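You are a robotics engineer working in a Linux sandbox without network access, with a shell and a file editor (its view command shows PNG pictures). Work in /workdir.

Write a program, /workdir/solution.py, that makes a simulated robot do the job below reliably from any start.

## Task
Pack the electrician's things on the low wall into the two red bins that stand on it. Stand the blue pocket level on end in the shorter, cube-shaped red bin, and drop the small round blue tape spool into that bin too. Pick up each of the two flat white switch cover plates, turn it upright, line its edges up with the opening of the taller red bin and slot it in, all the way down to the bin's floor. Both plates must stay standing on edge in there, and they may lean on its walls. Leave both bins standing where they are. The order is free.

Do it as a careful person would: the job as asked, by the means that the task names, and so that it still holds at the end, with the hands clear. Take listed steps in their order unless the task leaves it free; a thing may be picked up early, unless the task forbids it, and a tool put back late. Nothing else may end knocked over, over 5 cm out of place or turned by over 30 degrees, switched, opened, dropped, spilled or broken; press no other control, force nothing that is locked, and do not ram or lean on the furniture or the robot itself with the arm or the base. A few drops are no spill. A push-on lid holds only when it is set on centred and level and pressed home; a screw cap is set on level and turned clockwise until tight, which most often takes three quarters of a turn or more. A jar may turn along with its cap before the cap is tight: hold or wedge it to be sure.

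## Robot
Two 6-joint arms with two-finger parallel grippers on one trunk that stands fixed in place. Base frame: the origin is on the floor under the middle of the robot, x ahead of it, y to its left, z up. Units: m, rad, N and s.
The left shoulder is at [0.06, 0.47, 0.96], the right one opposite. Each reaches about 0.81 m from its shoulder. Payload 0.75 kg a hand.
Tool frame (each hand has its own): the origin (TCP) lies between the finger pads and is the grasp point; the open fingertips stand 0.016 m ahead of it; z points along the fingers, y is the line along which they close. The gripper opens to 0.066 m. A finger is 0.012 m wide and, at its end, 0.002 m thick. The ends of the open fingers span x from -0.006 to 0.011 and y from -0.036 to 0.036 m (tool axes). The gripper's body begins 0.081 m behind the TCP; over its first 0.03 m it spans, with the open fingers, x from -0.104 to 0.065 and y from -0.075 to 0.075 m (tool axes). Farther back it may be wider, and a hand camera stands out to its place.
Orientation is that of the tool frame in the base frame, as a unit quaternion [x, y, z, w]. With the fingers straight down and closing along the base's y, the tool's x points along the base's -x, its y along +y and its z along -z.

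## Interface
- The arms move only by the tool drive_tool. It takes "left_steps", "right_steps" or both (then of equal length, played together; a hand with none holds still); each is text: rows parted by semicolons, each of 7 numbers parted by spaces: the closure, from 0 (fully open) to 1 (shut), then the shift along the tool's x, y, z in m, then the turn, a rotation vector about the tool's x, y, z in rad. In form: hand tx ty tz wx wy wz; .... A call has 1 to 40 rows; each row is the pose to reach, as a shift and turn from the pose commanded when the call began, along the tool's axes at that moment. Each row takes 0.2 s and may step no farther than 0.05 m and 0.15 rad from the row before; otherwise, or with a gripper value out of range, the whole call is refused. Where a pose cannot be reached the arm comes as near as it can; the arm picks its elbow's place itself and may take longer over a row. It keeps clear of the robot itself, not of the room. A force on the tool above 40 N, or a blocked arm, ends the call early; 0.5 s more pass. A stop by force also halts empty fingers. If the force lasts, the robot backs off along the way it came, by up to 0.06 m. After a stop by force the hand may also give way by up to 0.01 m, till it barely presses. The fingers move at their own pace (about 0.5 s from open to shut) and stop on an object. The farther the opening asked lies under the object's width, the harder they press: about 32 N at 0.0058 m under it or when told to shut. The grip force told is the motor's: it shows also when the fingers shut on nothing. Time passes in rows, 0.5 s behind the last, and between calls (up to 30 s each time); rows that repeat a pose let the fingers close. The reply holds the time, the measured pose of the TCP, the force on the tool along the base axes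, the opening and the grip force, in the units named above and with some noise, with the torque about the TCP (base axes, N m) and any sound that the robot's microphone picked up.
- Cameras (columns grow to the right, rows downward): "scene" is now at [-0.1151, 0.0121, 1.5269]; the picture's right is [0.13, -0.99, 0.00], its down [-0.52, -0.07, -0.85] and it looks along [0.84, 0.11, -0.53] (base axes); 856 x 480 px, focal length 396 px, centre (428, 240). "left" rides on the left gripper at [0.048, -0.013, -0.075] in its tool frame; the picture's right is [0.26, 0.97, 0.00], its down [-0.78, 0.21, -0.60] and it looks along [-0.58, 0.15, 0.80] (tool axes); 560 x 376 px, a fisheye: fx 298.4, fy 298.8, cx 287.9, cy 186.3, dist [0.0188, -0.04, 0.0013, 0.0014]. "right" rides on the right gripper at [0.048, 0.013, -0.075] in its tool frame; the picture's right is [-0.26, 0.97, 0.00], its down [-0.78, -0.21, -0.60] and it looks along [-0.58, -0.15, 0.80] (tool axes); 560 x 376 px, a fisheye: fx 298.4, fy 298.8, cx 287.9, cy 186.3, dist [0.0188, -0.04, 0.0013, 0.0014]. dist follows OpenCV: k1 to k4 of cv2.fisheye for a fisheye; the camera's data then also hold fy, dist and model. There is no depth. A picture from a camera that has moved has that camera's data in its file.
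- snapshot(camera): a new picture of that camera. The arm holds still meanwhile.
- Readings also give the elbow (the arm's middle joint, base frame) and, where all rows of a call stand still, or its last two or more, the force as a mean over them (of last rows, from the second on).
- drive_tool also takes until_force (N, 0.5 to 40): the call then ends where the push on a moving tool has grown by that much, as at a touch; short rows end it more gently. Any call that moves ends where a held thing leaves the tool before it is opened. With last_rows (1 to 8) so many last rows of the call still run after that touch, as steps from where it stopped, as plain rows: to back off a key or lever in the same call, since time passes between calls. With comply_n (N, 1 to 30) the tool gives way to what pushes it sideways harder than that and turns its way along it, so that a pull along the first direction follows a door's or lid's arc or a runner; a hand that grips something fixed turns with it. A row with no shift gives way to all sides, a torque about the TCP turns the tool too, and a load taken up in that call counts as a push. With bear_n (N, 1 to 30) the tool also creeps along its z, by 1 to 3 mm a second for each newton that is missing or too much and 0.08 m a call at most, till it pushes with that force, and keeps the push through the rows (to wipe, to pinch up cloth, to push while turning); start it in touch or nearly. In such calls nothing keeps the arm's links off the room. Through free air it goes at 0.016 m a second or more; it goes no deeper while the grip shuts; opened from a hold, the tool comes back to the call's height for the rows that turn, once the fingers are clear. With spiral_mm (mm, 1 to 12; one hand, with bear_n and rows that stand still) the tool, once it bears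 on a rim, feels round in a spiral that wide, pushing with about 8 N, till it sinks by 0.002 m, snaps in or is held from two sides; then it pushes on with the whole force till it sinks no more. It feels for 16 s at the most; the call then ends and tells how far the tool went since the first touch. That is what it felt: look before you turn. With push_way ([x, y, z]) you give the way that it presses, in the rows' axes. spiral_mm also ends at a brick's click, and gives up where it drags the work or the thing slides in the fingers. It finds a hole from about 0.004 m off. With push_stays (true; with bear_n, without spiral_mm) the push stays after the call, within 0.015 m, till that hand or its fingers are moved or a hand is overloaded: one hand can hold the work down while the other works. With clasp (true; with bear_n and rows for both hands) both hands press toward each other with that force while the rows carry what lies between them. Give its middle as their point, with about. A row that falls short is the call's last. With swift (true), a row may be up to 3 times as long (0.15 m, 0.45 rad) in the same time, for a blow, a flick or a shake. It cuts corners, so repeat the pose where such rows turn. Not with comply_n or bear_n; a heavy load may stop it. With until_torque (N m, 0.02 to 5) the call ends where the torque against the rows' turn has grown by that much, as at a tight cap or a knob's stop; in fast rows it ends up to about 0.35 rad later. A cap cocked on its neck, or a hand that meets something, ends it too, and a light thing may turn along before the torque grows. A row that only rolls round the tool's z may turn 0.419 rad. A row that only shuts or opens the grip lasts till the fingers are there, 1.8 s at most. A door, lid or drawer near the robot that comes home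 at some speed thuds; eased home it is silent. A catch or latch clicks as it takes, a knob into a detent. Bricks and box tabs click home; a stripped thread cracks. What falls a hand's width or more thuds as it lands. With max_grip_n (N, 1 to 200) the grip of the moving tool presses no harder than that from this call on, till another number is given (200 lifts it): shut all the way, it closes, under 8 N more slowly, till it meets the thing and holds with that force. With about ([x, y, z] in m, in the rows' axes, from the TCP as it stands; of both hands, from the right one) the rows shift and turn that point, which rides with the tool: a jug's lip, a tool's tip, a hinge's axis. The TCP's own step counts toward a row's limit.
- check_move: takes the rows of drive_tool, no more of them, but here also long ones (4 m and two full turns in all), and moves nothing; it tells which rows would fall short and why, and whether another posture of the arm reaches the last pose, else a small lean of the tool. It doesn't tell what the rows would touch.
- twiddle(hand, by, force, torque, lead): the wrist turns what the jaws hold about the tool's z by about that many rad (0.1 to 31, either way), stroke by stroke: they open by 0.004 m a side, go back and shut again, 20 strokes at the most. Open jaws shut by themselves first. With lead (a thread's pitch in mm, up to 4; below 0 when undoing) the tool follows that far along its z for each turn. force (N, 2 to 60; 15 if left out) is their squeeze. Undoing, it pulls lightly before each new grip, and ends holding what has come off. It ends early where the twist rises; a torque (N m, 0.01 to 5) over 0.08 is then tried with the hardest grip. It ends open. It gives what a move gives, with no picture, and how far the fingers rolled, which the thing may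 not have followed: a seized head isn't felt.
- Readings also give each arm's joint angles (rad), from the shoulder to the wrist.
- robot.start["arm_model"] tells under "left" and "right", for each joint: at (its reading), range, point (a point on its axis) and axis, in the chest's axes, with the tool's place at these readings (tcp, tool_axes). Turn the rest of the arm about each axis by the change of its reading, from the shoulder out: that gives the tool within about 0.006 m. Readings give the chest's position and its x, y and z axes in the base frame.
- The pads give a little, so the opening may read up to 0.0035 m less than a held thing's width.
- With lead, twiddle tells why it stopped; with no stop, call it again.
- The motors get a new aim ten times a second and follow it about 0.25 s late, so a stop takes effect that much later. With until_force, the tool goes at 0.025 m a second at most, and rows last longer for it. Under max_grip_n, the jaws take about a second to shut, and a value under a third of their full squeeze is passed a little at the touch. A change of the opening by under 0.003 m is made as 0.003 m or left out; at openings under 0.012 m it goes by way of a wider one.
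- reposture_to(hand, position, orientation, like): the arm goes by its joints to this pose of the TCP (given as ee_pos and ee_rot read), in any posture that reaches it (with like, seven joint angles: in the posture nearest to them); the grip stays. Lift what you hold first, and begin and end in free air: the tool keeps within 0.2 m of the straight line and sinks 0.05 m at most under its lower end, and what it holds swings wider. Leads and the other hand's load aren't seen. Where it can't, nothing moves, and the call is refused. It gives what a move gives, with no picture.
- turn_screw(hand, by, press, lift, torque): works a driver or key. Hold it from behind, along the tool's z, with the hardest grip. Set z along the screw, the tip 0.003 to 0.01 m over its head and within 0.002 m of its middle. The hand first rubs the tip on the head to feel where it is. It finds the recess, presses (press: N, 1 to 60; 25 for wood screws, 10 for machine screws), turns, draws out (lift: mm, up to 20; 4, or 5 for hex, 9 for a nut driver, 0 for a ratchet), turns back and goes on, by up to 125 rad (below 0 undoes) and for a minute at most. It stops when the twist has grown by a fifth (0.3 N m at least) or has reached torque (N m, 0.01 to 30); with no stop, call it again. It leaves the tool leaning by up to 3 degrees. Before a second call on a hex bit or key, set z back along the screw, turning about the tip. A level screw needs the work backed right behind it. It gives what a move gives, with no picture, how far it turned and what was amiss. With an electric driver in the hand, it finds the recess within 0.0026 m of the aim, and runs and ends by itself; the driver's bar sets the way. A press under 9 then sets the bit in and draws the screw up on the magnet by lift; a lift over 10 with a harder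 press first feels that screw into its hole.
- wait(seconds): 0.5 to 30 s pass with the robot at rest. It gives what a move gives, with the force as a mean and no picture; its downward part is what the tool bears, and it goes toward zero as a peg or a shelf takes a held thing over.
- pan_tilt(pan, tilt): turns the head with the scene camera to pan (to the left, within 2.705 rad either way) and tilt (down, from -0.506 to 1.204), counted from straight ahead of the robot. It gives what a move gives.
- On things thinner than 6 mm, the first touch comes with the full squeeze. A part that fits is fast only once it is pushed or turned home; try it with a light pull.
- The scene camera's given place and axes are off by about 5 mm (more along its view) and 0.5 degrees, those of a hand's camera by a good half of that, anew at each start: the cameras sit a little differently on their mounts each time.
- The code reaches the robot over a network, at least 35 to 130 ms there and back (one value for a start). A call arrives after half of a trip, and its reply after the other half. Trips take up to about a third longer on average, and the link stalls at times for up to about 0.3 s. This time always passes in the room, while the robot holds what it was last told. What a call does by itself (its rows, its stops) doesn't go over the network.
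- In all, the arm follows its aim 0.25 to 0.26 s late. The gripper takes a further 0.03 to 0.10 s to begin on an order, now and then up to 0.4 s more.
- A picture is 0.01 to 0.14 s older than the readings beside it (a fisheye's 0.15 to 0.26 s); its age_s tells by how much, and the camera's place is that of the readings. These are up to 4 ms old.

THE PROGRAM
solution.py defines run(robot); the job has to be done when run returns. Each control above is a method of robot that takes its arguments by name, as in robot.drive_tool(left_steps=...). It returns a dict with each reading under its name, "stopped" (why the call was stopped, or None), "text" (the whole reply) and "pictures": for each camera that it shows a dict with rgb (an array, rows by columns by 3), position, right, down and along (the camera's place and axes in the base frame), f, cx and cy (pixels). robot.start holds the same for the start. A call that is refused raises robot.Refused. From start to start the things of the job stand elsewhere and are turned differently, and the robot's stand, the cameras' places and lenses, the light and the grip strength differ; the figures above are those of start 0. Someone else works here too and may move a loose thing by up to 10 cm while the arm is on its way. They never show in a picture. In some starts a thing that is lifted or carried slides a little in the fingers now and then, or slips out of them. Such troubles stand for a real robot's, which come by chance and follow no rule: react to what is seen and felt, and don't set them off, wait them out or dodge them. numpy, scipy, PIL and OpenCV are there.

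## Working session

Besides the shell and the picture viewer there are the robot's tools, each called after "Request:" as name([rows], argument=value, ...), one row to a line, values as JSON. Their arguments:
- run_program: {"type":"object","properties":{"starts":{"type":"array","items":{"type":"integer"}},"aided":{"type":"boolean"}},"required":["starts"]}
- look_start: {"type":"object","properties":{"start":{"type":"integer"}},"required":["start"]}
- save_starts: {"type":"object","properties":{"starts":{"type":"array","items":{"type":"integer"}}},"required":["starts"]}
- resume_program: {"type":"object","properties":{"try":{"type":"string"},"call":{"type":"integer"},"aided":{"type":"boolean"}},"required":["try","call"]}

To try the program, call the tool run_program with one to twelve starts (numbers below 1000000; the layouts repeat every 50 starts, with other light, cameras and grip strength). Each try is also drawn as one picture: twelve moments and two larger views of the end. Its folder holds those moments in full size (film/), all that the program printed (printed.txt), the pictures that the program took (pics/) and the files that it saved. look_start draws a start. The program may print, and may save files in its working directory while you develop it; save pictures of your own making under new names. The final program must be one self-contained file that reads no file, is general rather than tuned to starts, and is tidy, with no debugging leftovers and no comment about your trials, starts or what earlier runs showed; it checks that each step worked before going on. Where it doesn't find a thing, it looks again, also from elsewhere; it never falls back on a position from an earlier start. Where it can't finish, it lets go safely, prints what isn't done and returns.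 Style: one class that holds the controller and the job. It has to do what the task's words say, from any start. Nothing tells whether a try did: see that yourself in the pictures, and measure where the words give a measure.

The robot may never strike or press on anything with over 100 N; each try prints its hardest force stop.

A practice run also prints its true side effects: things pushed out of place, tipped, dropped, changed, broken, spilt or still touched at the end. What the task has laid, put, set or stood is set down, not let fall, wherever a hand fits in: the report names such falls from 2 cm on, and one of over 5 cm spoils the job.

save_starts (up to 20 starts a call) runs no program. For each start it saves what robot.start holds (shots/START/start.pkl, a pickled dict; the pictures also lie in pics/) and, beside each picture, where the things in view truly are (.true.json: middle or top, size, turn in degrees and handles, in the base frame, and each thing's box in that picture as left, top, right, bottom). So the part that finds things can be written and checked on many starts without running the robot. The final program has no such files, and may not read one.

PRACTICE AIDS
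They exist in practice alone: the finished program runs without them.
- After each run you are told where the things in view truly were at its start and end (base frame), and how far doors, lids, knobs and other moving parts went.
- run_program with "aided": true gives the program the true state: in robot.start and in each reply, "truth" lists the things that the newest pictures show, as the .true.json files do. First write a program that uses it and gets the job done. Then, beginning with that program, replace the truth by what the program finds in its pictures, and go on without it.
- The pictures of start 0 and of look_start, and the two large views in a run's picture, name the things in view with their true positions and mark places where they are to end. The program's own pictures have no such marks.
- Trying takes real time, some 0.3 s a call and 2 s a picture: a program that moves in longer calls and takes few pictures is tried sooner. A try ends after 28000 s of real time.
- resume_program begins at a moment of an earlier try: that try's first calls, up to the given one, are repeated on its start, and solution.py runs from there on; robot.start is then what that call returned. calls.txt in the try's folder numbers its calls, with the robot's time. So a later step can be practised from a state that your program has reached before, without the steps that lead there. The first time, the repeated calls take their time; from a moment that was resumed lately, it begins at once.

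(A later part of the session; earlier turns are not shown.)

```bash
cd /workdir/dev; cat p1_base.py
```

```text
"""Packs the level, the tape spool and both cover plates into the two red bins.

One Kalman filter holds the places of the things together with the errors of the cameras'
mounts and of the arms' joints. It is fed by fitting the things' outlines to the pictures.
Every grasp and path is chosen by a search over a model of the hands and the things.
"""
import itertools
import math
from contextlib import suppress
from functools import lru_cache, partial
from types import SimpleNamespace as Record

import cv2
import numpy as np
from scipy.ndimage import gaussian_filter1d
from scipy.spatial import ConvexHull
from scipy.spatial.transform import Rotation

HANDS = ("left", "right")
DEG = math.pi / 180
X, Y, Z = np.eye(3)
WALL_TOP, WALL_WIDTH = 0.872, 0.116
BIN_FLOOR, BIN_WALL = 0.004, 0.003
FULL_GAP, PLATE_GAP = 0.066, 0.013
FINGERTIP = np.array([0.003, 0.0, 0.016])
CAMERA = np.array([0.048, 0.0, -0.075])
HEAD_TURNS = ((0, 0.75), (0.35, 0.85), (-0.35, 0.85), (0, 0.6))
JOINT_ERRORS = np.array([1, 1, 1.3, 3, 2.5, 3]) * DEG
WOOD = np.array([100.0, 82.0, 63.0])


# ---------------------------------------------------------------- rigid motions

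def frame(position=(0, 0, 0), turn=(0, 0, 0)):
    """A pose from a position and a rotation vector."""
    pose = np.eye(4)
    pose[:3, :3] = cv2.Rodrigues(np.array(turn, float))[0]
    pose[:3, 3] = position
    return pose


def spin(axis, angle):
    return frame(turn=axis * angle)


def turn_of(pose):
    return Rotation.from_matrix(pose[:3, :3]).as_rotvec()


def inverse(pose):
    result = np.eye(4)
    result[:3, :3] = pose[:3, :3].T
    result[:3, 3] = -pose[:3, 3] @ pose[:3, :3]
    return result


def carried(pose, points):
    return points @ pose[:3, :3].T + pose[:3, 3]


def between(a, b, share):
    step = inverse(a) @ b
    return a @ frame(step[:3, 3] * share, turn_of(step) * share)


def apart(a, b):
    """Distance and angle between two poses."""
    cosine = (np.sum(a[:3, :3] * b[:3, :3]) - 1) / 2
    return np.linalg.norm(a[:3, 3] - b[:3, 3]), math.acos(max(-1.0, min(1.0, cosine)))


def subdivided(poses, step, turn):
    """The poses with others put between them, at most step and turn apart."""
    path = [poses[0]]
    for a, b in zip(poses, poses[1:]):
        distance, angle = apart(a, b)
        count = max(1, math.ceil(max(distance / step, angle / turn)))
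        path += [between(a, b, k / count) for k in range(1, count)] + [b]
    return path


def pointing(heading, tilt, roll=0.0):
    """Fingers tilted from straight down toward a heading; with no roll the camera is below."""
    return spin(Z, heading) @ spin(Y, math.pi - tilt) @ spin(Z, roll)


def hanging(heading):
    """A thing's long axis straight down, with its width toward a heading."""
    return spin(Z, heading - math.pi / 2) @ spin(Y, math.pi / 2)


def heading_of(vector):
    return math.atan2(vector[1], vector[0])


def slant_of(pose):
    """How far a thing's long axis is from upright."""
    return math.acos(min(1.0, abs(pose[2, 0])))


def other_hand(hand):
    return HANDS[hand == "left"]


def wrapped(angle, period=2 * math.pi):
    return (angle + period / 2) % period - period / 2


def unit(vectors):
    return vectors / (np.linalg.norm(vectors, axis=-1, keepdims=True) + 1e-12)


# ---------------------------------------------------------------- solids

def box(low, high):
    return np.array(list(itertools.product(*zip(low, high))), float)


def ring(length, width, radius, z, steps=4):
    """Points round a rectangle with rounded corners."""
    points = []
    for k, (sx, sy) in enumerate(((1, 1), (-1, 1), (-1, -1), (1, -1))):
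        for angle in np.linspace(k, k + 1, steps) * math.pi / 2:
            points.append([sx * (length / 2 - radius) + radius * math.cos(angle),
                           sy * (width / 2 - radius) + radius * math.sin(angle), z])
    return np.array(points)


def solid(corners, spacing=0.007):
    """A convex solid, as its faces' planes and points along its edges."""
    hull = ConvexHull(corners)
    planes = np.unique(hull.equations.round(6), axis=0)
    touches = np.abs(corners @ planes[:, :3].T + planes[:, 3]) < 1e-5
    points = [corners[hull.vertices]]
    for i, j in itertools.combinations(hull.vertices, 2):
        if np.sum(touches[i] & touches[j]) >= 2:
            count = int(np.linalg.norm(corners[i] - corners[j]) / spacing) + 2
            points.append(np.linspace(corners[i], corners[j], count)[1:-1])
    return Record(points=np.vstack(points), planes=planes, counts=[len(planes)])


def joined(solids):
    return Record(points=np.vstack([s.points for s in solids]),
                  planes=np.vstack([s.planes for s in solids]),
                  counts=[n for s in solids for n in s.counts])


def placed(body, pose):
    normals = body.planes[:, :3] @ pose[:3, :3].T
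    planes = np.column_stack([normals, body.planes[:, 3] - normals @ pose[:3, 3]])
    return Record(points=carried(pose, body.points), planes=planes, counts=body.counts)


def firsts(body):
    return np.cumsum([0] + body.counts[:-1])


def clearance(a, b, limit=0.06):
    """About the distance between two bodies, up to limit; below zero where they overlap."""
    least = limit
    for one, other in ((a, b), (b, a)):
        low, high = other.points.min(0) - limit, other.points.max(0) + limit
        near = one.points[np.all((one.points > low) & (one.points < high), axis=1)]
        if len(near):
            heights = other.planes[:, :3] @ near.T + other.planes[:, 3:]
            least = min(least, min(part.max(0).min() for part in np.split(heights, firsts(other)[1:])))
    return least


def room(body, poses, obstacles, needed=-1.0, limit=0.02):
    """The least clearance of a body over some poses; it stops looking once under needed."""
    least = limit
    for pose in poses:
        least = min(least, clearance(placed(body, pose), obstacles, limit))
        if least <= needed:
            break
    return least


def first_hit(body, origin, rays, swell=0.0):
    """How far each ray runs till it meets the body, grown by swell."""
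    height = (body.planes[:, :3] @ origin + body.planes[:, 3] - swell)[:, None]
    slope = body.planes[:, :3] @ rays.T + 1e-12
    run = -height / slope
    enters = np.maximum.reduceat(np.where(slope < 0, run, -np.inf), firsts(body))
    leaves = np.minimum.reduceat(np.where(slope > 0, run, np.inf), firsts(body))
    return np.where((enters < leaves) & (enters > 0), enters, np.inf).min(0)


def bin_model(length, width, height):
    low, high = -height / 2, height / 2
    skins = [np.vstack([ring(length - 0.017, width - 0.017, 0.006, low),
                        ring(length - 0.010, width - 0.010, 0.009, low + 0.0035),
                        ring(length, width, 0.009, high - 0.004)]),
             np.vstack([ring(length + 0.006, width + 0.006, 0.012, z) for z in (high - 0.004, high - 0.001)])]
    half = np.array([length, width]) / 2
    parts = [box([*(0.006 - half), low], [*(half - 0.006), low + BIN_FLOOR])]
    for axis, side in itertools.product((0, 1), (-1, 1)):
        corners = []
        for z, outer, inner in ((low, -0.005, -0.005 - BIN_WALL), (high, 0.003, -BIN_WALL)):
            for out, along in itertools.product((outer, inner), (-1, 1)):
                corner = [0, 0, z]
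                corner[axis] = side * (half[axis] + out)
                corner[1 - axis] = along * (half[1 - axis] + outer - 0.003)
                corners.append(corner)
        parts.append(np.array(corners))
    return Record(size=np.array([length, width, height]), colour="red", skins=skins,
                  hulls=[solid(skin) for skin in skins], body=joined([solid(part) for part in parts]))


def block_model(length, width, height, radius, colour, grips, squeezes=(200,), steps=2):
    """A thing to pack; grips are the least and the most that the opening reads on it, squeezes the grip's forces in turn."""
    skin = np.vstack([ring(length, width, radius, z, steps) for z in (-height / 2, height / 2)])
    return Record(size=np.array([length, width, height]), colour=colour, grips=grips, squeezes=squeezes,
                  skins=[skin], body=solid(skin))


MODELS = {"tall bin": bin_model(0.098, 0.088, 0.135),
          "cube bin": bin_model(0.100, 0.100, 0.095),
          "level": block_model(0.1695, 0.0315, 0.0215, 0.001, "blue", (0.026, 0.036)),
          "level on its side": block_model(0.1695, 0.0215, 0.0315, 0.001, "blue", (0.016, 0.025)),
          "spool": block_model(0.052, 0.052, 0.013, 0.0259, "blue", (0.036, 0.056), (5, 20), 6),
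          "plate": block_model(0.114, 0.070, 0.0055, 0.0005, "pale", (0.002, 0.008))}

# Slices of a finger: z, x from and to, y from and to (counted from half the opening).
FINGER = ((0.016, -0.003, 0.009, 0.000, 0.002), (-0.030, -0.020, 0.020, 0.003, 0.023),
          (-0.050, -0.027, 0.026, 0.004, 0.026), (-0.075, -0.027, 0.026, 0.005, 0.026))
# The corners between which the hand's camera sees a finger's outline.
FINGER_OUTLINE = np.array([[0.0129, 0.0126, -0.008], [0.0079, 0.0025, 0.016], [0.0079, 0.0001, 0.016],
                           [-0.0017, 0.0, 0.016], [-0.0102, 0.0023, -0.008]])


@lru_cache(maxsize=None)
def fingers_model(millimetres):
    return joined([solid(np.array([[x, side * (millimetres / 2000 + y), z]
                                   for z, x0, x1, y0, y1 in FINGER for x in (x0, x1) for y in (y0, y1)]))
                   for side in (-1, 1)])


@lru_cache(maxsize=None)
def palm_model(hand):
    """The gripper behind its fingers: rail, motor, wrist, the block on its back, the camera."""
    y = -0.013 if hand == "left" else 0.013
    block = np.array([[x, side, z] for side in (-0.026, 0.026)
                      for x, z in ((-0.100, -0.093), (-0.114, -0.122), (-0.075, -0.139), (-0.060, -0.110))])
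    return joined([solid(part) for part in (
        box((-0.020, -0.076, -0.100), (0.017, 0.076, -0.074)),
        box((-0.041, -0.020, -0.140), (0.030, 0.020, -0.086)),
        box((-0.045, -0.045, -0.225), (0.045, 0.045, -0.135)), block,
        box((0.015, y - 0.013, -0.095), (0.065, y + 0.013, -0.072)))])


@lru_cache(maxsize=None)
def hand_model(hand, millimetres):
    return joined([fingers_model(millimetres), palm_model(hand)])


WALL = solid(box((0, -1, -WALL_TOP), (WALL_WIDTH, 1, 0)), 0.012)
LINK = solid(box((-0.04, -0.04, -0.03), (0.04, 0.04, 0.32)), 0.03)


# ---------------------------------------------------------------- pictures

def project(lens, camera, points):
    """Pixels of points in the base frame."""
    local = carried(inverse(camera), points)
    if lens.dist is None:
        return local[:, :2] / np.maximum(local[:, 2:], 1e-3) * lens.focal + lens.centre
    radius = np.hypot(local[:, 0], local[:, 1]) + 1e-12
    angle = np.arctan2(radius, local[:, 2])
    bent = angle * np.polyval([*lens.dist[::-1], 1], np.minimum(angle, 1.4) ** 2)
    return local[:, :2] * (bent / radius)[:, None] * lens.focal + lens.centre


def rays_of(lens, camera, pixels):
    """Directions of pixels in the base frame."""
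    flat = (pixels - lens.centre) / lens.focal
    if lens.dist is None:
        return unit(np.column_stack([flat, np.ones(len(flat))])) @ camera[:3, :3].T
    angle = bent = np.hypot(flat[:, 0], flat[:, 1]) + 1e-12
    for _ in range(8):
        angle = bent / np.polyval([*lens.dist[::-1], 1], angle ** 2)
    return np.column_stack([flat * (np.sin(angle) / bent)[:, None], np.cos(angle)]) @ camera[:3, :3].T


def sampled(image, pixels):
    return cv2.remap(image, pixels.astype(np.float32), None, cv2.INTER_LINEAR)


def ramp(value, low, high):
    return np.clip((value - low) / (high - low), 0, 1)


def tinge(colour, rgb):
    """How much of red or blue is left in pixels, also under a sheen."""
    return rgb @ np.array([1, -2, 1] if colour == "red" else [-1, 0, 1], np.float32) / (rgb.sum(-1) + 20)


def likeness(colour, rgb):
    """How much pixels look like a colour, from 0 to 1."""
    total = rgb.sum(-1) + 20
    if colour == "red":
        return ramp(np.minimum(tinge(colour, rgb), (rgb[..., 0] - rgb[..., 1]) / total), 0.08, 0.18)
    if colour == "blue":
        return ramp((rgb[..., 2] - rgb[..., 0]) / total, 0.07, 0.18)
    return ramp(np.abs(rgb[..., 0] - rgb[..., 2]) / total, 0.115, 0.07) * ramp(total, 170, 320)


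def silhouette(eye, corners, focal):
    """Points along the outline of a convex solid, and the outline's direction at each."""
    sights = corners - eye
    along = unit(sights.mean(0))
    across = unit(np.cross(along, [0.3, 0.9, 0.1]))
    flat = sights @ np.array([across, np.cross(along, across)]).T / np.maximum(sights @ along, 1e-3)[:, None]
    rim = corners[cv2.convexHull(flat.astype(np.float32), returnPoints=False)[:, 0]]
    edges = np.roll(rim, -1, 0) - rim
    middles = rim + edges / 2 - eye
    lengths = focal * np.linalg.norm(np.cross(edges, middles), axis=1) / np.sum(middles ** 2, 1) + 1e-6
    ends = np.cumsum(lengths)
    count = int(np.clip(ends[-1] / 3, 24, 160))
    runs = (np.arange(count) + 0.5) * ends[-1] / count
    k = np.searchsorted(ends, runs)
    return rim[k] + edges[k] * (1 - (ends[k] - runs) / lengths[k])[:, None], unit(edges[k])


def skins_in(view, model):
    """The solids that make up a thing's outline; from the head, only the spool's upper flange shows blue."""
    if model is MODELS["spool"] and view.camera == "scene":
        return [np.maximum(model.skins[0], [-1, -1, model.size[2] / 2 - 0.002])]
    return model.skins


def find_edges(view, pixels, normals, colour, reach):
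    """Where, along each outward normal, a patch of that colour ends, how plainly, and if there is light to tell."""
    offsets = np.arange(-reach - 4, reach + 4.01, 0.5)
    line = pixels[:, None] + normals[:, None] * offsets[:, None]
    tangents = (normals[:, ::-1] * [1, -1])[:, None]
    rgb = gaussian_filter1d(sum(sampled(view.image, line + k * tangents) for k in (-1, 0, 1)) / 3, 1.2, axis=1)
    free = sampled(view.free, line) > 0.99
    inside, outside, offsets = rgb[:, 4:-12], rgb[:, 12:-4], offsets[8:-8]
    step = np.linalg.norm(inside - outside, axis=-1) + 1e-6
    brighter = (outside - inside).sum(-1) / ((outside + inside).sum(-1) + 20)
    if colour == "wall":
        score = ramp(brighter, 0.05, 0.3) * ramp(outside.sum(-1), 280, 420)
    elif colour == "dark":
        score = ramp(brighter, 0.03, 0.45)
    elif colour == "pale":
        score = likeness(colour, inside) * ramp(step / (np.linalg.norm(inside, axis=-1) + 10), 0.04, 0.3)
        score *= np.where(brighter > 0, 0.6, 1)
    else:
        within, without = tinge(colour, inside), tinge(colour, outside)
        faint = ramp(within - without, 0.02, 0.08) * ramp(within, 0.0, 0.04) * ramp(without, 0.14, 0.07)
        score = np.maximum(likeness(colour, inside) - likeness(colour, outside), 0.5 * faint * ramp(step, 6, 16))
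    score = score * free[:, 2:-14] * free[:, 14:-2]
    fall, way = -np.gradient(rgb, axis=1), (inside - outside) / step[..., None]
    sharpness = np.clip((fall[:, 8:-8] * way).sum(-1) / step, 0, 0.3)
    best = np.argmax(score * (1 + 2 * sharpness) * np.exp(-0.5 * (offsets / reach) ** 2), axis=1)
    rows, around = np.arange(len(best)), np.arange(-4, 5)
    peak = (fall[rows[:, None], best[:, None] + 8 + around] * way[rows, best][:, None]).sum(-1)
    peak = np.maximum(peak - 0.4 * peak.max(1, keepdims=True), 0) + 1e-9
    lit = inside[:, len(offsets) // 2].sum(-1) > (150 if colour == "pale" else 60)
    lit |= outside[:, len(offsets) // 2].sum(-1) > 150
    return offsets[best] + peak @ around / 2 / peak.sum(1), score[rows, best], lit


def verdict(agreement, telling, leverage):
    """How well an outline's telling points agree with a picture: all of them, and those that fix the worse axis."""
    match = agreement[telling].mean() if telling.any() else 0.0
    weights = ramp(np.abs(leverage[telling]), 0.15, 0.5)
    return Record(match=match, shown=int(telling.sum()),
                  worst=((agreement[telling] @ weights + 4 * match) / (weights.sum(0) + 4)).min())


def blot_match(likely, outline, reach):
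    """Slides an outline over a map; gives the scores of the shifts, and the shifts."""
    corner = np.floor(outline.min(0)).astype(int) - 5
    size = np.ceil(outline.max(0)).astype(int) + 6 - corner
    inside = np.zeros(size[::-1], np.uint8)
    cv2.fillConvexPoly(inside, cv2.convexHull(np.round((outline - corner) * 16).astype(np.int32)), 1, shift=4)
    border = cv2.dilate(inside, np.ones((5, 5), np.uint8)) - inside
    kernel = (inside / inside.sum() - 0.7 * border / border.sum()).astype(np.float32)
    columns, rows = (np.arange(c - reach, c + s + reach) for c, s in zip(corner, size))
    patch = sampled(likely, np.dstack(np.meshgrid(columns, rows)))
    shifts = np.dstack(np.meshgrid(*[np.arange(-reach, reach + 1)] * 2)).reshape(-1, 2)
    return cv2.matchTemplate(patch, kernel, cv2.TM_CCORR).ravel(), shifts


def best_of(candidates, rate, enough, least):
    """The candidate whose clearance, counted up to enough, most outweighs its cost.

    Candidates are pairs of a cost (in metres of clearance) and a choice. rate gets a choice and
    the clearance that it needs to win; it gives a record with a clearance, or None.
    """
    best = None
    for cost, choice in sorted(candidates, key=lambda pair: pair[0]):
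        needed = max(least, best.score + cost) if best else least
        if needed >= enough:
            break
        rated = rate(choice, needed)
        if rated and rated.clearance > needed:
            rated.score = min(rated.clearance, enough) - cost - getattr(rated, "cost", 0)
            if not best or rated.score > best.score:
                best = rated
    return best


def choices(*options):
    """Every combination of options, each a mapping from a value to its cost, as candidates."""
    return [(sum(option[value] for option, value in zip(options, choice)), choice)
            for choice in itertools.product(*options)]


def costs(values, rate, best=0):
    return {value: rate * abs(value - best) for value in values}


class Setback(Exception):
    """A step didn't work; the scene has to be looked at afresh."""
```

```bash
cd /workdir/dev; sed -n 1,330p p2_ctrl.py
```

```text
class Packer:
    """The controller and the job."""

    MOUNT = {"scene": slice(0, 6), "left": slice(6, 12), "right": slice(12, 18)}
    JOINTS = {"left": slice(18, 24), "right": slice(24, 30)}
    NAMES = ("wall", "tall bin", "cube bin", "level", "spool", "first plate", "second plate")

    def __init__(self, robot):
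        self.robot = robot
        self.reading = robot.start
        self.arms = {hand: self.read_arm(hand) for hand in HANDS}
        self.angles = {hand: self.read_joints(hand) for hand in HANDS}
        self.things = {name: Record(name=name, model=MODELS.get("plate" if "plate" in name else name),
                                    slot=slice(30 + 6 * k, 36 + 6 * k), pose=None, holder=None,
                                    packed=False, done=False, least=0.45, searches=0,
                                    missed=None, touched=False, was_at=None, lay_at=None, stand=None, inside=None)
                       for k, name in enumerate(self.NAMES)}
        self.wall, self.tall, self.cube, self.level, self.spool, *self.plates = self.things.values()
        spread = [0.005] * 3 + [0.6 * DEG] * 3 + ([0.002, 0.002, 0.004] + [0.35 * DEG] * 3) * 2
        spread += [*JOINT_ERRORS] * 2 + [0] * 6 * len(self.things)
        self.state = np.zeros(len(spread))
        self.covariance = np.diag(np.square(spread))
        self.gains = {}
        self.span, self.clutter = (0.0, 0.0), []
        self.upset = False

    # ------------------------------------------------------------ the arms' geometry

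    def read_arm(self, hand):
        model = self.robot.start["arm_model"][hand]
        shoulder, elbow, wrist = (np.array(model["point"][k]) for k in (1, 3, 5))
        upper, fore = elbow - shoulder, wrist - elbow
        limits, q = np.delete(np.array(model["range"]), 2, 0), np.delete(self.reading[f"{hand}_joint angles"], 2)
        return Record(shoulder=shoulder + np.round(self.reading["chest position"], 3),
                      upper=np.linalg.norm(upper), fore=np.linalg.norm(fore),
                      palm=np.linalg.norm(model["tcp"] - wrist),
                      crook=model["at"][3] - math.acos(unit(upper) @ unit(fore)),
                      sense=model["axis"][0][2], low=limits[:, 0] + 0.02, high=limits[:, 1] - 0.02,
                      aim=None, goal=q, ways=np.zeros(6), trim=np.zeros(6),
                      gap=FULL_GAP, calibrated_at=q, way_out=[], calibrated=False, side=1)

    def read_joints(self, hand):
        """The joint readings, refined by the finer reading of the tool's position."""
        q = np.delete(self.reading[f"{hand}_joint angles"], 2)
        here = self.links(hand, q)[2][:3, 3]
        slope = np.array([self.links(hand, q + 1e-5 * way)[2][:3, 3] - here for way in np.eye(6)]).T * 1e5
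        return q + np.linalg.pinv(slope, rcond=0.1) @ (self.reading[f"{hand}_ee_pos"] - here)

    def joints(self, hand):
        return self.angles[hand]

    def links(self, hand, q):
        """Poses of the upper arm, the forearm and the tool."""
        arm = self.arms[hand]
        upper = frame(arm.shoulder, Z * arm.sense * q[0]) @ spin(Y, q[1] + arm.crook)
        fore = upper @ frame(Z * arm.upper, Y * (q[2] - arm.crook))
        wrist = fore @ frame(Z * arm.fore, Z * arm.sense * q[3]) @ spin(Y, q[4])
        return upper, fore, wrist @ frame(Z * arm.palm, Z * arm.sense * q[5])

    def tool_at(self, hand, q, state=None):
        """Where the tool truly is when the joints read q."""
        return self.links(hand, q + (self.state if state is None else state)[self.JOINTS[hand]])[2]

    def tool(self, hand):
        return self.tool_at(hand, self.joints(hand))

    def postures(self, hand, pose):
        """The joint readings that put the tool at a pose."""
        arm = self.arms[hand]
        wrist = pose[:3, 3] - pose[:3, 2] * arm.palm - arm.shoulder
        cosine = (wrist @ wrist - arm.upper ** 2 - arm.fore ** 2) / (2 * arm.upper * arm.fore)
        if not -0.99 < cosine < math.cos(0.12):
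            return []
        bend, heading = math.acos(cosine), heading_of(wrist)
        lean = (math.atan2(math.hypot(wrist[0], wrist[1]), wrist[2])
                - math.atan2(arm.fore * math.sin(bend), arm.upper + arm.fore * cosine))
        rest = (spin(Z, heading) @ spin(Y, lean + bend))[:3, :3].T @ pose[:3, :3]
        found = []
        for flip in (1, -1):
            q = np.array([arm.sense * heading, lean - arm.crook, bend + arm.crook,
                          arm.sense * math.atan2(flip * rest[1, 2], flip * rest[0, 2]),
                          flip * math.acos(max(-1.0, min(1.0, rest[2, 2]))),
                          arm.sense * math.atan2(flip * rest[2, 1], -flip * rest[2, 0])])
            q -= self.state[self.JOINTS[hand]]
            if np.all(q > arm.low) and np.all(q < arm.high):
                found.append(q)
        return found

    def posture(self, hand, pose, near):
        return min(self.postures(hand, pose), key=lambda q: np.abs(q - near).sum(), default=None)

    def trace(self, hand, poses, start):
        """Joint readings along a path from a posture, or None if the arm can't follow it."""
        path = [start]
        for pose in poses:
            q = self.posture(hand, pose, path[-1])
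            if q is None or np.abs(q - path[-1]).max() > 0.7:
                return None
            path.append(q)
        return path[1:]

    def entry(self, hand, poses):
        """The easiest posture from which the arm can follow a path, with its cost, or None."""
        arm, path = self.arms[hand], subdivided(poses, 0.025, 0.2)
        traces = [self.trace(hand, path, q) for q in self.postures(hand, poses[0])]
        entries = [Record(q=trace[0], cost=max(self.strain(hand, q) for q in trace)) for trace in traces
                   if trace and all(q[2] > arm.crook + 0.3 and self.leeway(hand, q) > 0.05 for q in trace)]
        return min(entries, key=lambda entry: entry.cost, default=None)

    def leeway(self, hand, q):
        """How far the joints are from the ends of their ranges."""
        return min(np.min(q - self.arms[hand].low), np.min(self.arms[hand].high - q))

    def strain(self, hand, q):
        """A cost for postures that are twisted, stretched or near the wrist's dead point."""
        return (0.0004 * abs(q[3]) + 0.0001 * abs(q[5]) + 0.01 * max(0, 0.3 - abs(q[4]))
                + 0.01 * max(0, 0.5 - q[2] + self.arms[hand].crook) + 0.01 * max(0, 0.29 - self.leeway(hand, q)))

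    # ------------------------------------------------------------ what stands in the way

    def place(self, thing):
        return self.tool(thing.holder) @ thing.pose if thing.holder else thing.pose

    def held(self, hand):
        return next((thing for thing in self.things.values() if thing.holder == hand), None)

    def obstacles(self, *but, wall=True):
        bodies = [placed(thing.model.body, thing.pose) for thing in self.things.values()
                  if thing.pose is not None and not thing.holder and thing is not self.wall
                  and not any(thing is other for other in but)]
        if wall:
            bodies.append(placed(WALL, self.wall.pose))
        return joined(bodies + self.clutter)

    def fence_off(self):
        """Keeps the hands away from whatever stands on the wall beyond the job's things."""
        for thing in self.things.values():
            if thing.model and thing.pose is not None and not thing.holder:
                along = placed(thing.model.body, thing.pose).points[:, 1]
                self.span = min(self.span[0], along.min()), max(self.span[1], along.max())
        near = self.wall.pose[0, 3]
        self.clutter = [solid(box((near - 0.01, end + side * start, WALL_TOP),
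                                  (near + WALL_WIDTH + 0.01, end + side * 0.5, WALL_TOP + height)), 0.015)
                        for side, end in zip((-1, 1), self.span) for start, height in ((0.006, 0.075), (0.13, 0.35))]

    # ------------------------------------------------------------ moving

    def lag(self, hand, q, ways):
        """How far the joints come to rest beyond their aim, by weight and by friction."""
        upper, fore, tool = self.links(hand, q)
        out = unit(np.cross(upper[:3, 1], Z))
        wrist = tool[:3, 3] - tool[:3, 2] * self.arms[hand].palm
        elbow_out, wrist_out, tool_out = ((point - upper[:3, 3]) @ out for point in (fore[:3, 3], wrist, tool[:3, 3]))
        at_shoulder = 0.010 * elbow_out + 0.022 * wrist_out + 0.018 * tool_out + 0.005
        at_elbow = 0.008 * (wrist_out + tool_out - 2 * elbow_out)
        sag = np.array([0, at_shoulder, at_elbow, 0, 0.02 * (tool_out - wrist_out), 0])
        return sag - ways * np.array([0.002, 0.68 * at_shoulder, 0.005, 0.003, 0.004, 0.005])

    def aim_for(self, hand, q):
        """The joint aims that bring the arm from its last goal to q."""
        arm = self.arms[hand]
        arm.ways = np.where(np.abs(q - arm.goal) > 0.001, np.sign(q - arm.goal), arm.ways)
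        arm.goal = q
        return q + arm.trim - self.lag(hand, q, arm.ways)

    def order(self, control, **arguments):
        reply = getattr(self.robot, control)(**arguments)
        if "left_ee_pos" in reply:
            self.reading = reply
            self.angles = {hand: self.read_joints(hand) for hand in HANDS}
        return reply

    def drive(self, hand, aims, **options):
        """Sends tool poses as rows, with the opening last asked for."""
        arm = self.arms[hand]
        aims = subdivided([arm.aim] + aims, 0.045, 0.14)[1:]
        for k in range(0, len(aims), 40):
            steps = [inverse(arm.aim) @ aim for aim in aims[k:k + 40]]
            rows = [[1 - arm.gap / FULL_GAP, *step[:3, 3], *turn_of(step)] for step in steps]
            text = "; ".join(" ".join(f"{value:.5f}" for value in row) for row in rows)
            reply = self.order("drive_tool", **{f"{hand}_steps": text}, **options)
            arm.aim = arm.aim @ steps[-1]
            if reply["stopped"]:
                self.lose_aim(hand)
                raise Setback(f"the {hand} arm was stopped: {reply['stopped']}")

    def lose_aim(self, hand):
        """After a stop the arm aims at about where it is."""
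        arm = self.arms[hand]
        arm.goal, arm.ways, arm.trim = self.joints(hand), np.zeros(6), np.zeros(6)
        arm.aim = self.links(hand, arm.goal - self.lag(hand, arm.goal, arm.ways))[2]

    def follow(self, hand, poses, speed=0.08):
        """Moves the tool along straight lines through the poses."""
        arm = self.arms[hand]
        path = subdivided([self.tool_at(hand, arm.goal)] + poses, speed * 0.2, speed * 1.2)
        postures = self.trace(hand, [between(*path[:2], 0.3), *path[1:]], arm.goal)
        if postures is None:
            raise Setback(f"a path is out of the {hand} arm's reach")
        aims = [self.links(hand, self.aim_for(hand, q))[2] for q in postures]
        self.drive(hand, aims + aims[-1:])

    def settle(self, hand, tolerance=0.002):
        """Corrects the aim till the readings are at the goal."""
        arm = self.arms[hand]
        for _ in range(3):
            q = self.joints(hand)
            distance, angle = apart(self.tool_at(hand, q), self.tool_at(hand, arm.goal))
            if distance < tolerance and angle < 8 * tolerance:
                return
            short = np.where(np.abs(arm.goal - q) > 0.002, arm.goal - q, 0)
            onward = short * arm.ways >= 0
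            arm.trim = np.clip(arm.trim + np.where(onward, 0.8, 0.4) * short, -0.02, 0.02)
            arm.ways = np.where(onward | (np.abs(short) < 0.004), arm.ways, -arm.ways)
            self.drive(hand, [self.links(hand, self.aim_for(hand, arm.goal))[2]] * 2)

    def set_gap(self, hand, gap, **options):
        arm = self.arms[hand]
        arm.gap = gap
        self.drive(hand, [arm.aim] * 3, **options)

    def swing(self, hand, q, stride=0.9):
        """Moves by the joints, in stretches short enough to stay on the planned path.

        A shoulder that turns back has its friction taken up first, or the tool would dip as it sets off.
        """
        arm = self.arms[hand]
        start = arm.goal
        count = max(1, math.ceil(np.max(np.abs(q - start) * [1, 1, 1, 0.7, 1, 0.4]) / stride))
        arm.trim = np.zeros(6)
        turns_back = arm.ways[1] > 0 and q[1] < start[1] - 0.03
        if turns_back:
            arm.ways[1] = -1
        for k in range(0 if turns_back else 1, count + 1):
            reached, stop = arm.goal, start + (q - start) * k / count
            aim = self.aim_for(hand, stop)
            pose = self.links(hand, aim)[2]
            try:
                reply = self.order("reposture_to", hand=hand, position=pose[:3, 3].tolist(),
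                                   orientation=Rotation.from_matrix(pose[:3, :3]).as_quat().tolist(),
                                   like=np.insert(aim, 2, 0).tolist())
            except self.robot.Refused as refusal:
                arm.goal = reached
                if stride < 0.15:
                    raise Setback(f"the {hand} arm refused a move: {refusal}") from None
                self.swing(hand, stop, stride / 2.5)
                continue
            arm.aim = pose
            if reply["stopped"]:
                self.lose_aim(hand)
                raise Setback(f"the {hand} arm was stopped: {reply['stopped']}")

    def hops(self, hand, start, goal, point):
        """Ways from start to goal that keep a point of the tool, as seen from above, on the line between."""
        arm = self.arms[hand]

        def spot(q):
            return carried(self.tool_at(hand, q), point)

        def bent(q, target):
            for _ in range(5):
                slope = np.array([spot(q + 1e-4 * way) - spot(q) for way in np.eye(6)[:3]]).T * 1e4
                q = q + np.r_[np.clip(np.linalg.pinv(slope, rcond=0.05) @ (target - spot(q)), -0.3, 0.3), 0, 0, 0]
                q = np.clip(q, np.maximum(arm.low, [-9, -9, arm.crook + 0.3, -9, -9, -9]), arm.high)
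            return q

        a, b, found = spot(start), spot(goal), []
        shares = np.linspace(0, 1, max(5, math.ceil(np.abs(goal - start).max() / 0.6) + 2))[1:-1]
        rises = ((0, 2), (0, 1), (0, 0.5), (0.03, 0.5), (0.06, 0.5), (0.1, 0.5))
        for (up, power), (sets_off, arrives) in itertools.product(rises, ((0, 1), (0.3, 1), (0.2, 0.75))):
            targets = [a + (b - a) * [s, ramp(s, sets_off, arrives), s ** power] + Z * up * math.sin(math.pi * s) ** 0.5
                       for s in shares]
            found.append((0.05 * up + 0.002 * (2 - power),
                          [bent(start + (goal - start) * s, target) for s, target in zip(shares, targets)]))
        return found

    def route(self, hand, start, goal):
        """Postures from start to goal between which the hand and its load stay clear."""
        obstacles, load = self.obstacles(), self.held(hand)
        model = hand_model(hand, round(max(self.arms[hand].gap, self.reading[f"{hand}_finger_gap"]) * 1000))
        if load:
            model = joined([model, placed(load.model.body, load.pose)])

        def room_at(q):
            return clearance(placed(model, self.tool_at(hand, q)), obstacles, 0.04)

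        def detours(q):
            shifts = ((0, 0.05), (0, 0.1), (0, 0.16), (0.06, 0.03), (0.06, 0.1), (0.13, 0.06), (0.2, 0.15))
            moved = [(back, up, self.posture(hand, frame((-back, 0, up)) @ self.tool_at(hand, q), q))
                     for back, up in shifts]
            return [(0.02 * up + 0.04 * back, via) for back, up, via in moved if via is not None]

        @lru_cache(maxsize=None)
        def stretch(a, b):
            a, b = np.array(a), np.array(b)
            count = math.ceil(np.abs(b - a) @ [0.6, 0.6, 0.5, 0.2, 0.3, 0.12] / 0.04) + 2
            return min(room_at(q) for q in np.linspace(a, b, count))

        def rate(vias, _):
            stops = [tuple(q) for q in (start, *vias, goal)]
            return Record(stops=[*vias, goal], clearance=min(map(stretch, stops, stops[1:])))

        first, middle, last = detours(start), detours((start + goal) / 2), detours(goal)
        candidates = [(0, [])] + [(cost, [via]) for cost, via in first + middle + last]
        candidates += [(a + b, [one, two]) for (a, one), (b, two) in itertools.product(first, last)]
        if load and np.abs(goal - start).max() > 0.25:
            candidates = [(cost + 0.012, vias) for cost, vias in candidates] + self.hops(hand, start, goal, load.pose[:3, 3])
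        enough = min(0.035, room_at(start), room_at(goal))
        best = best_of(candidates, rate, enough, min(0.012, enough - 0.004))
        if not best:
            raise Setback(f"no clear way for the {hand} arm")
        return best.stops

    def travel(self, hand, q):
        for stop in self.route(hand, self.arms[hand].goal, q):
            self.swing(hand, stop)

    def parking(self, hand):
        y = self.arms[hand].shoulder[1]
        return self.postures(hand, frame((0.27, y + math.copysign(0.08, y), 1.16)) @ pointing(0, 0))[0]

    # ------------------------------------------------------------ the filter

    def put(self, thing, pose, spread, holder=None):
        """Starts a thing's estimate afresh, in the base frame or in that of the hand that holds it."""
        thing.pose, thing.holder = pose, holder
        self.covariance[thing.slot] = self.covariance[:, thing.slot] = 0
        self.blur(thing.slot, spread)

    def blur(self, slot, spread):
```

```bash
cd /workdir/dev; sed -n 330,640p p2_ctrl.py
```

```text
    def blur(self, slot, spread):
        self.covariance[slot, slot] += np.diag(np.square(spread))

    def doubt(self, thing, shift, turn):
        """Allows that a thing on the wall has slid and turned."""
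        self.blur(thing.slot, [shift, shift, 0, 0, 0, turn])

    def distrust(self, hand):
        """Has an arm calibrated anew, from other viewpoints."""
        slot, arm = self.JOINTS[hand], self.arms[hand]
        self.covariance[slot] = self.covariance[:, slot] = 0
        self.blur(slot, JOINT_ERRORS)
        self.blur(self.MOUNT["scene"], [0.002] * 3 + [0.2 * DEG] * 3)
        for thing in self.loose():
            self.doubt(thing, 0.003, 2 * DEG)
        arm.calibrated, arm.side = False, -arm.side

    @staticmethod
    def corrected(thing, state):
        """A thing's pose with its part of a state; held things turn about the grip."""
        error = state[thing.slot]
        pivot = np.zeros(3) if thing.holder else thing.pose[:3, 3]
        return frame(pivot + error[:3], error[3:]) @ frame(-pivot) @ thing.pose

    def poses_in(self, view, state):
        """The camera's pose and the things' poses that a state stands for."""
        tools = {hand: self.tool_at(hand, view.joints[hand], state) for hand in HANDS}
        mount = state[self.MOUNT[view.camera]]
        camera = tools.get(view.camera, np.eye(4)) @ view.mount @ frame(mount[:3], mount[3:])
        return [camera] + [tools.get(thing.holder, np.eye(4)) @ self.corrected(thing, state)
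                           for thing in self.things.values() if thing.pose is not None]

    def take(self, camera):
        """A new picture, in colours set by the wall's wood, with the robot's own parts masked."""
        self.order("wait", seconds=0.5)
        picture = self.order("snapshot", camera=camera)["pictures"][camera]
        told = frame(picture["position"])
        told[:3, :3] = Rotation.from_matrix(np.array([picture[k] for k in ("right", "down", "along")]).T).as_matrix()
        joints = {hand: self.joints(hand) for hand in HANDS}
        lens = Record(focal=np.array([picture["f"], picture.get("fy", picture["f"])]),
                      centre=np.array([picture["cx"], picture["cy"]]) - 0.5, dist=picture.get("dist"))
        mount = told if camera == "scene" else inverse(self.links(camera, joints[camera])[2]) @ told
        view = Record(camera=camera, lens=lens, mount=mount, joints=joints, image=picture["rgb"].astype(np.float32))
        pose = self.poses_in(view, self.state)[0]
        height, width = view.image.shape[:2]
        grid = np.dstack(np.meshgrid(np.arange(1.5, width, 4), np.arange(1.5, height, 4)))
        rays = rays_of(lens, pose, grid.reshape(-1, 2))
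        covered = np.zeros(len(rays), bool)
        for hand in HANDS:
            upper, fore, tool = self.links(hand, joints[hand] + self.state[self.JOINTS[hand]])
            parts = [placed(fingers_model(round(self.reading[f"{hand}_finger_gap"] * 1000)), tool)]
            if hand != camera:
                parts += [placed(palm_model(hand), tool), placed(LINK, fore), placed(LINK, upper)]
            covered |= np.isfinite(first_hit(joined(parts), pose[:3, 3], rays, 0.003 if hand == camera else 0.005))
        if lens.dist is not None:
            covered |= rays @ pose[:3, 2] < math.cos(1.0)
        view.free = cv2.resize(1 - covered.reshape(grid.shape[:2]).astype(np.float32), (width, height))
        if self.wall.pose is not None:
            self.balance(view, pose)
        return view

    def balance(self, view, camera):
        """Sets a picture's colours by the wall's top where it is bare: the warmest there that isn't red."""
        eye = camera[:3, 3]
        along = eye[1] * (view.camera != "scene") + np.linspace(-0.35, 0.35, 100)
        spots = carried(self.wall.pose, np.array([[x, y, 0] for x in (0.035, 0.06, 0.085) for y in along]))
        pixels = project(view.lens, camera, spots)[None]
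        rgb, bare = sampled(view.image, pixels)[0] + 1, sampled(view.free, pixels)[0] > 0.99
        for thing in self.things.values():
            if thing.model and thing.pose is not None:
                bare &= np.isinf(first_hit(placed(thing.model.body, self.place(thing)), eye, unit(spots - eye), 0.006))
        rgb = rgb[bare & (rgb[:, 0] < 1.7 * rgb[:, 1]) & (rgb[:, 1] > 25)]
        if len(rgb) > 40 and eye[2] > WALL_TOP + 0.08:
            warmth = rgb[:, 0] / rgb[:, 2]
            self.gains[view.camera] = WOOD / np.median(rgb[warmth > 0.85 * np.percentile(warmth, 85)], axis=0)
        view.image *= np.asarray(self.gains.get(view.camera, 1), np.float32)

    def outline(self, view, camera, thing, pose, others):
        """The points of a thing's outline that the picture should show, with pixels and normals."""
        eye = camera[:3, 3]
        if thing is self.wall:
            edge = inverse(pose) @ [*eye, 1]
            along = edge[1] + np.tan(np.linspace(-1.2, 1.2, 80)) * math.hypot(edge[0], edge[2])
            points = carried(pose, np.outer(along[(np.abs(along) < 0.7) & (edge[0] < -0.012) & (edge[2] > 0)], Y))
            ways, inward = np.tile(Y, (len(points), 1)), X + Z
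        else:
            parts = [silhouette(eye, carried(pose, skin), view.lens.focal[0]) for skin in skins_in(view, thing.model)]
            if len(parts) == 2:
                for k, (points, ways) in enumerate(list(parts)):
                    alone = np.isinf(first_hit(placed(thing.model.hulls[1 - k], pose), eye, unit(points - eye), 0.0004))
                    parts[k] = points[alone], ways[alone]
            points, ways = (np.vstack(part) for part in zip(*parts))
            inward = pose[:3, 3] - points
        pixels = project(view.lens, camera, points)
        normals = unit(project(view.lens, camera, points + ways * 1e-4) - pixels)[:, ::-1] * [1, -1]
        normals *= -np.sign(np.sum(normals * (project(view.lens, camera, points + inward * 1e-3) - pixels), 1))[:, None]
        shown = (points - eye) @ camera[:3, 2] > 0.02
        if thing.model is MODELS["plate"] and not thing.holder:
            shown &= unit(eye - pose[:3, 3])[2] > 0.35
        if shown.any():
            shown &= sampled(view.free, pixels[:, None] + normals[:, None] * [[-3], [3]]).min(1) > 0.99
            for body in others:
                hit = first_hit(body, eye, unit(points - eye), 0.001)
                shown &= hit > np.linalg.norm(points - eye, axis=1) - 0.004
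        return points[shown], pixels[shown], normals[shown]

    def fit(self, view, only=None):
        """Fits the outlines to a picture; gives the new state and how well each thing matches."""
        known = [thing for thing in self.things.values() if thing.pose is not None]
        values, vectors = np.linalg.eigh(self.covariance)
        root = (vectors * np.sqrt(np.maximum(values, 0)))[:, values > 1e-12]
        before = np.array(self.poses_in(view, self.state))
        steps = [np.array(self.poses_in(view, self.state + 1e-3 * way)) @ np.linalg.inv(before) for way in root.T]
        twists = np.array([np.column_stack([s[:, :3, 3], s[:, [2, 0, 1], [1, 2, 0]]]) for s in steps]).T * 1e3
        amounts, dropped = np.zeros(root.shape[1]), set()
        for stage, widest in enumerate((45, 30, 20, 12, 7, 4, 3, 3)):
            camera, *poses = self.poses_in(view, self.state + root @ amounts)
            bodies = [thing.model and placed(thing.model.body, pose) for thing, pose in zip(known, poses)]
            if camera[2, 3] < WALL_TOP + 0.01:
                bodies[0] = placed(WALL, poses[0])
            slopes, misses, weights, noises, reaches, report = [], [], [], [], [], {}
            for k, (thing, pose) in enumerate(zip(known, poses)):
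                if not any(thing is other for other in only) if only else thing.packed and thing is not self.level:
                    continue
                others = [body for j, body in enumerate(bodies) if j != k and body
                          and (j * k == 0 or apart(pose, poses[j])[0] < 0.4)]
                points, pixels, normals = self.outline(view, camera, thing, pose, others)
                report[thing.name] = Record(match=0.0, worst=0.0, shown=0, pixels=pixels, found=pixels[:0])
                if len(points) < 4:
                    continue
                pull = np.column_stack([np.sum((project(view.lens, camera, points + 1e-5 * axis) - pixels) * normals, 1)
                                        for axis in (X, Y, Z)]) * 1e5
                slope = np.hstack([pull, np.cross(points, pull)]) @ (twists[:, k + 1] - twists[:, 0])
                reach = round(np.clip(2.5 * np.linalg.norm(slope, axis=1).max() + 2, 3, widest))
                miss, plain, lit = find_edges(view, pixels, normals, thing.model.colour if thing.model else "wall", reach)
                noise = np.hypot(0.45, 0.0005 * np.linalg.norm(pull, axis=1))
                good = plain > 0.3
                report[thing.name] = verdict(good * np.exp(-0.5 * (miss / (1.5 * noise)) ** 2), lit | good, unit(pull) @ pose[:3, :2])
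                report[thing.name].pixels, report[thing.name].found = pixels, (pixels + normals * miss[:, None])[good]
                if stage == 6 and report[thing.name].match < 0.3:
                    dropped.add(thing.name)
                if thing.name not in dropped:
                    slopes.append(slope[good])
                    misses.append(miss[good] + slope[good] @ amounts)
                    weights.append(plain[good] * min(0.35, 16 / len(points)))
                    noises.append(noise[good])
                    reaches.append(np.full(good.sum(), reach))
            information = np.eye(len(amounts))
            if not slopes:
                amounts = 0 * amounts
                break
            slope, miss, weight, noise, reach = map(np.concatenate, (slopes, misses, weights, noises, reaches))
            for narrowing in (2, 4, 6, 8):
                scale = np.maximum(reach / narrowing, noise)
                trust = weight / scale ** 2 / (1 + ((miss - slope @ amounts) / (2 * scale)) ** 2) ** 2
                information = np.eye(len(amounts)) + slope.T @ (slope * trust[:, None])
                amounts = np.linalg.solve(information, slope.T @ (trust * miss))
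        return Record(state=self.state + root @ amounts, covariance=root @ np.linalg.solve(information, root.T),
                      report=report, surprise=amounts @ amounts)

    def absorb(self, view):
        """Takes what a picture tells into the filter."""
        for hand, arm in self.arms.items():
            moved = min(1.0, np.abs(view.joints[hand] - arm.calibrated_at).max())
            self.blur(self.JOINTS[hand], np.array([0.05, 0.08, 0.1, 0.2, 0.2, 0.2]) * DEG * math.sqrt(moved))
            arm.calibrated_at = view.joints[hand]
        result = self.fit(view)
        self.state, self.covariance = result.state, result.covariance
        for thing in (thing for thing in self.things.values() if thing.pose is not None):
            thing.pose = self.corrected(thing, self.state)
            self.state[thing.slot] = 0
            if thing.packed and thing is not self.level and self.tall.pose is not None:
                thing.pose = self.tall.pose @ thing.inside
            elif thing is not self.wall and not thing.holder:
                self.doubt(thing, 0.0003, 0.2 * DEG)
        return view

    def sight_fingers(self, hand):
        """Finds how a hand's camera sits on its mount, from where it shows the open fingers."""
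        view, slot = self.take(hand), self.MOUNT[hand]
        view.free[:] = 1
        points, ways = [], []
        for side, k in itertools.product((-1, 1), (0, 2, 3)):
            a, b = (FINGER_OUTLINE[k:k + 2] + Y * self.reading[f"{hand}_finger_gap"] / 2) * [1, side, 1]
            points += list(np.linspace(a, b, 12)[1:-1])
            ways += [side * unit(a - b)] * 10
        points, ways = np.array(points), np.array(ways)

        def pixels_at(error, shift=0.0):
            return project(view.lens, view.mount @ frame(error[:3], error[3:]), points + shift * ways)

        error, prior = np.zeros(6), np.linalg.inv(self.covariance[slot, slot])
        for reach in (25, 20, 12, 8, 5, 3):
            pixels = pixels_at(error)
            normals = unit(pixels_at(error, 1e-4) - pixels)[:, ::-1] * [1, -1]
            miss, plain, _ = find_edges(view, pixels, normals, "dark", reach)
            slope = np.array([np.sum((pixels_at(error + 1e-6 * way) - pixels) * normals, 1) for way in np.eye(6)]).T * 1e6
            miss += slope @ error
            for scale in (reach, reach / 3, reach / 5):
                trust = 0.2 * (plain > 0.2) / scale ** 2 / (1 + ((miss - slope @ error) / scale) ** 2) ** 2
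                information = prior + slope.T @ (slope * trust[:, None])
                error = np.linalg.solve(information, slope.T @ (trust * miss))
        if np.mean((plain > 0.2) & (np.abs(miss - slope @ error) < 1)) > 0.7:
            self.state[slot], self.covariance[slot, slot] = error, np.linalg.inv(information)

    def look(self, camera):
        return self.absorb(self.take(camera))

    def trial(self, view, thing, pose, spread):
        """Starts a thing afresh at a pose; tells how well the picture bears that out, and the pose fitted."""
        self.put(thing, pose, spread, thing.holder)
        result = self.fit(view, [thing])
        seen = result.report[thing.name]
        seen.score = seen.match * seen.shown / (seen.shown + 10) - 0.002 * result.surprise
        seen.pose = self.corrected(thing, result.state)
        return seen

    def choose(self, view, thing, poses, spread):
        """Starts a thing afresh at whichever of some poses the picture bears out best."""
        best = max((self.trial(view, thing, pose, spread) for pose in poses), key=lambda trial: trial.score)
        self.put(thing, best.pose, spread, thing.holder)
        return best

    # ------------------------------------------------------------ finding things

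    def find_wall(self, view):
        """The wall's near edge, where its white face meets its darker top."""
        camera = self.poses_in(view, self.state)[0]
        xs, ys = np.arange(0.35, 0.8, 0.002), np.linspace(-0.4, 0.4, 81)
        spots = np.array([[x, y, WALL_TOP] for x in xs for y in ys])
        bright = np.median(sampled(view.image, project(view.lens, camera, spots).reshape(len(xs), -1, 2)).sum(-1), 1)
        edge = xs[np.argmin(gaussian_filter1d(bright, 1.5, order=1))]
        self.put(self.wall, frame((edge, 0, WALL_TOP)), [0.008, 0, 0, 0, 0, 0])
        self.balance(view, camera)

    def sightings(self, view, model):
        """Poses on the wall at which a model covers a blot of its colour, best first."""
        camera = self.poses_in(view, self.state)[0]
        likely = likeness(model.colour, view.image)
        if model.colour == "pale":
            likely *= ramp(view.image.sum(-1), 270, 360)
        middle, height = self.wall.pose[0, 3] + WALL_WIDTH / 2, WALL_TOP + model.size[2] / 2
        yaws = [0] if model is MODELS["spool"] else np.arange(0, 90 if model is MODELS["cube bin"] else 180, 10) * DEG
        found = []
        for y, yaw in itertools.product(np.arange(-0.75, 0.76, 0.05), yaws):
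            pose = frame((middle, y, height), Z * yaw)
            sight = carried(inverse(camera), pose[:3, 3])
            if unit(sight)[2] < 0.65:
                continue
            outline = project(view.lens, camera, carried(pose, np.vstack(skins_in(view, model))))
            scores, shifts = blot_match(likely, outline, 22 if view.camera == "scene" else 50)
            if scores.max() < 0.4:
                continue
            rays = rays_of(view.lens, camera, project(view.lens, camera, pose[None, :3, 3]) + shifts)
            spots = camera[:3, 3] + rays * (height - camera[2, 3]) / rays[:, 2:]
            scores[(np.abs(spots[:, 0] - middle) > WALL_WIDTH / 2) | (np.abs(spots[:, 1] - y) > 0.028)] = 0
            k = np.argmax(scores)
            score = scores[k]
            if model.colour == "pale":
                slot = carried(frame(spots[k], Z * yaw), np.outer([-0.007, 0, 0.007], X))
                score += 0.15 * (1 - sampled(likely, project(view.lens, camera, slot)[None]).mean()) - 0.1
            if score > 0.4:
                found.append((score, frame(spots[k], Z * yaw)))
        return sorted(found, key=lambda pair: -pair[0])

    def offers(self, view, thing, spread):
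        """A thing's likeliest places in a picture, each with a score."""
        spots, found = [], []
        for score, pose in self.sightings(view, thing.model):
            if len(spots) < 5 and all(apart(pose, other)[0] > 0.025 for _, other in spots):
                spots.append((score, pose))
        spots += [(0.4, other.was_at) for other in self.loose() if other.model is thing.model and other.was_at is not None]
        for (score, pose), turn in itertools.product(spots, (0, 90 * DEG) if thing is self.tall else (0,)):
            trial = self.trial(view, thing, pose @ spin(Z, turn), spread)
            if trial.score > (0.35 if score > 0.4 else 0.5):
                found.append((trial.score + score, trial.pose))
        thing.pose = None
        return found

    def taken(self, thing, pose):
        """Whether a place belongs to another thing that looks like this one."""
        body = placed(thing.model.body, pose)
        return any(apart(pose, other.pose)[0] < {"red": 0.08, "pale": 0.06, "blue": 0.03}[thing.model.colour]
                   or thing.model.colour == "blue" and clearance(body, placed(other.model.body, other.pose)) < -0.004
                   for other in self.things.values()
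                   if other.model and other.model.colour == thing.model.colour and other.pose is not None
                   and not other.holder)

    def find(self, view, wanted):
        """Finds things anew in a picture; gives those that aren't there."""
        spread = [0.007, 0.005, 0, 0, 0, 5 * DEG]
        for thing in wanted:
            thing.pose = thing.holder = None
        for colour in ("red", "blue", "pale"):
            group = [thing for thing in wanted if thing.model.colour == colour]
            kinds = {id(thing.model): thing for thing in group}
            offers = {kind: self.offers(view, thing, spread) for kind, thing in kinds.items()}
            ranked = [(*offer, thing) for thing in group for offer in offers[id(thing.model)]]
            for _, pose, thing in sorted(ranked, key=lambda offer: -offer[0]):
                if thing.pose is None and not self.taken(thing, pose):
                    self.put(thing, pose, spread)
        self.absorb(view)
        return [thing for thing in wanted if thing.pose is None]
```

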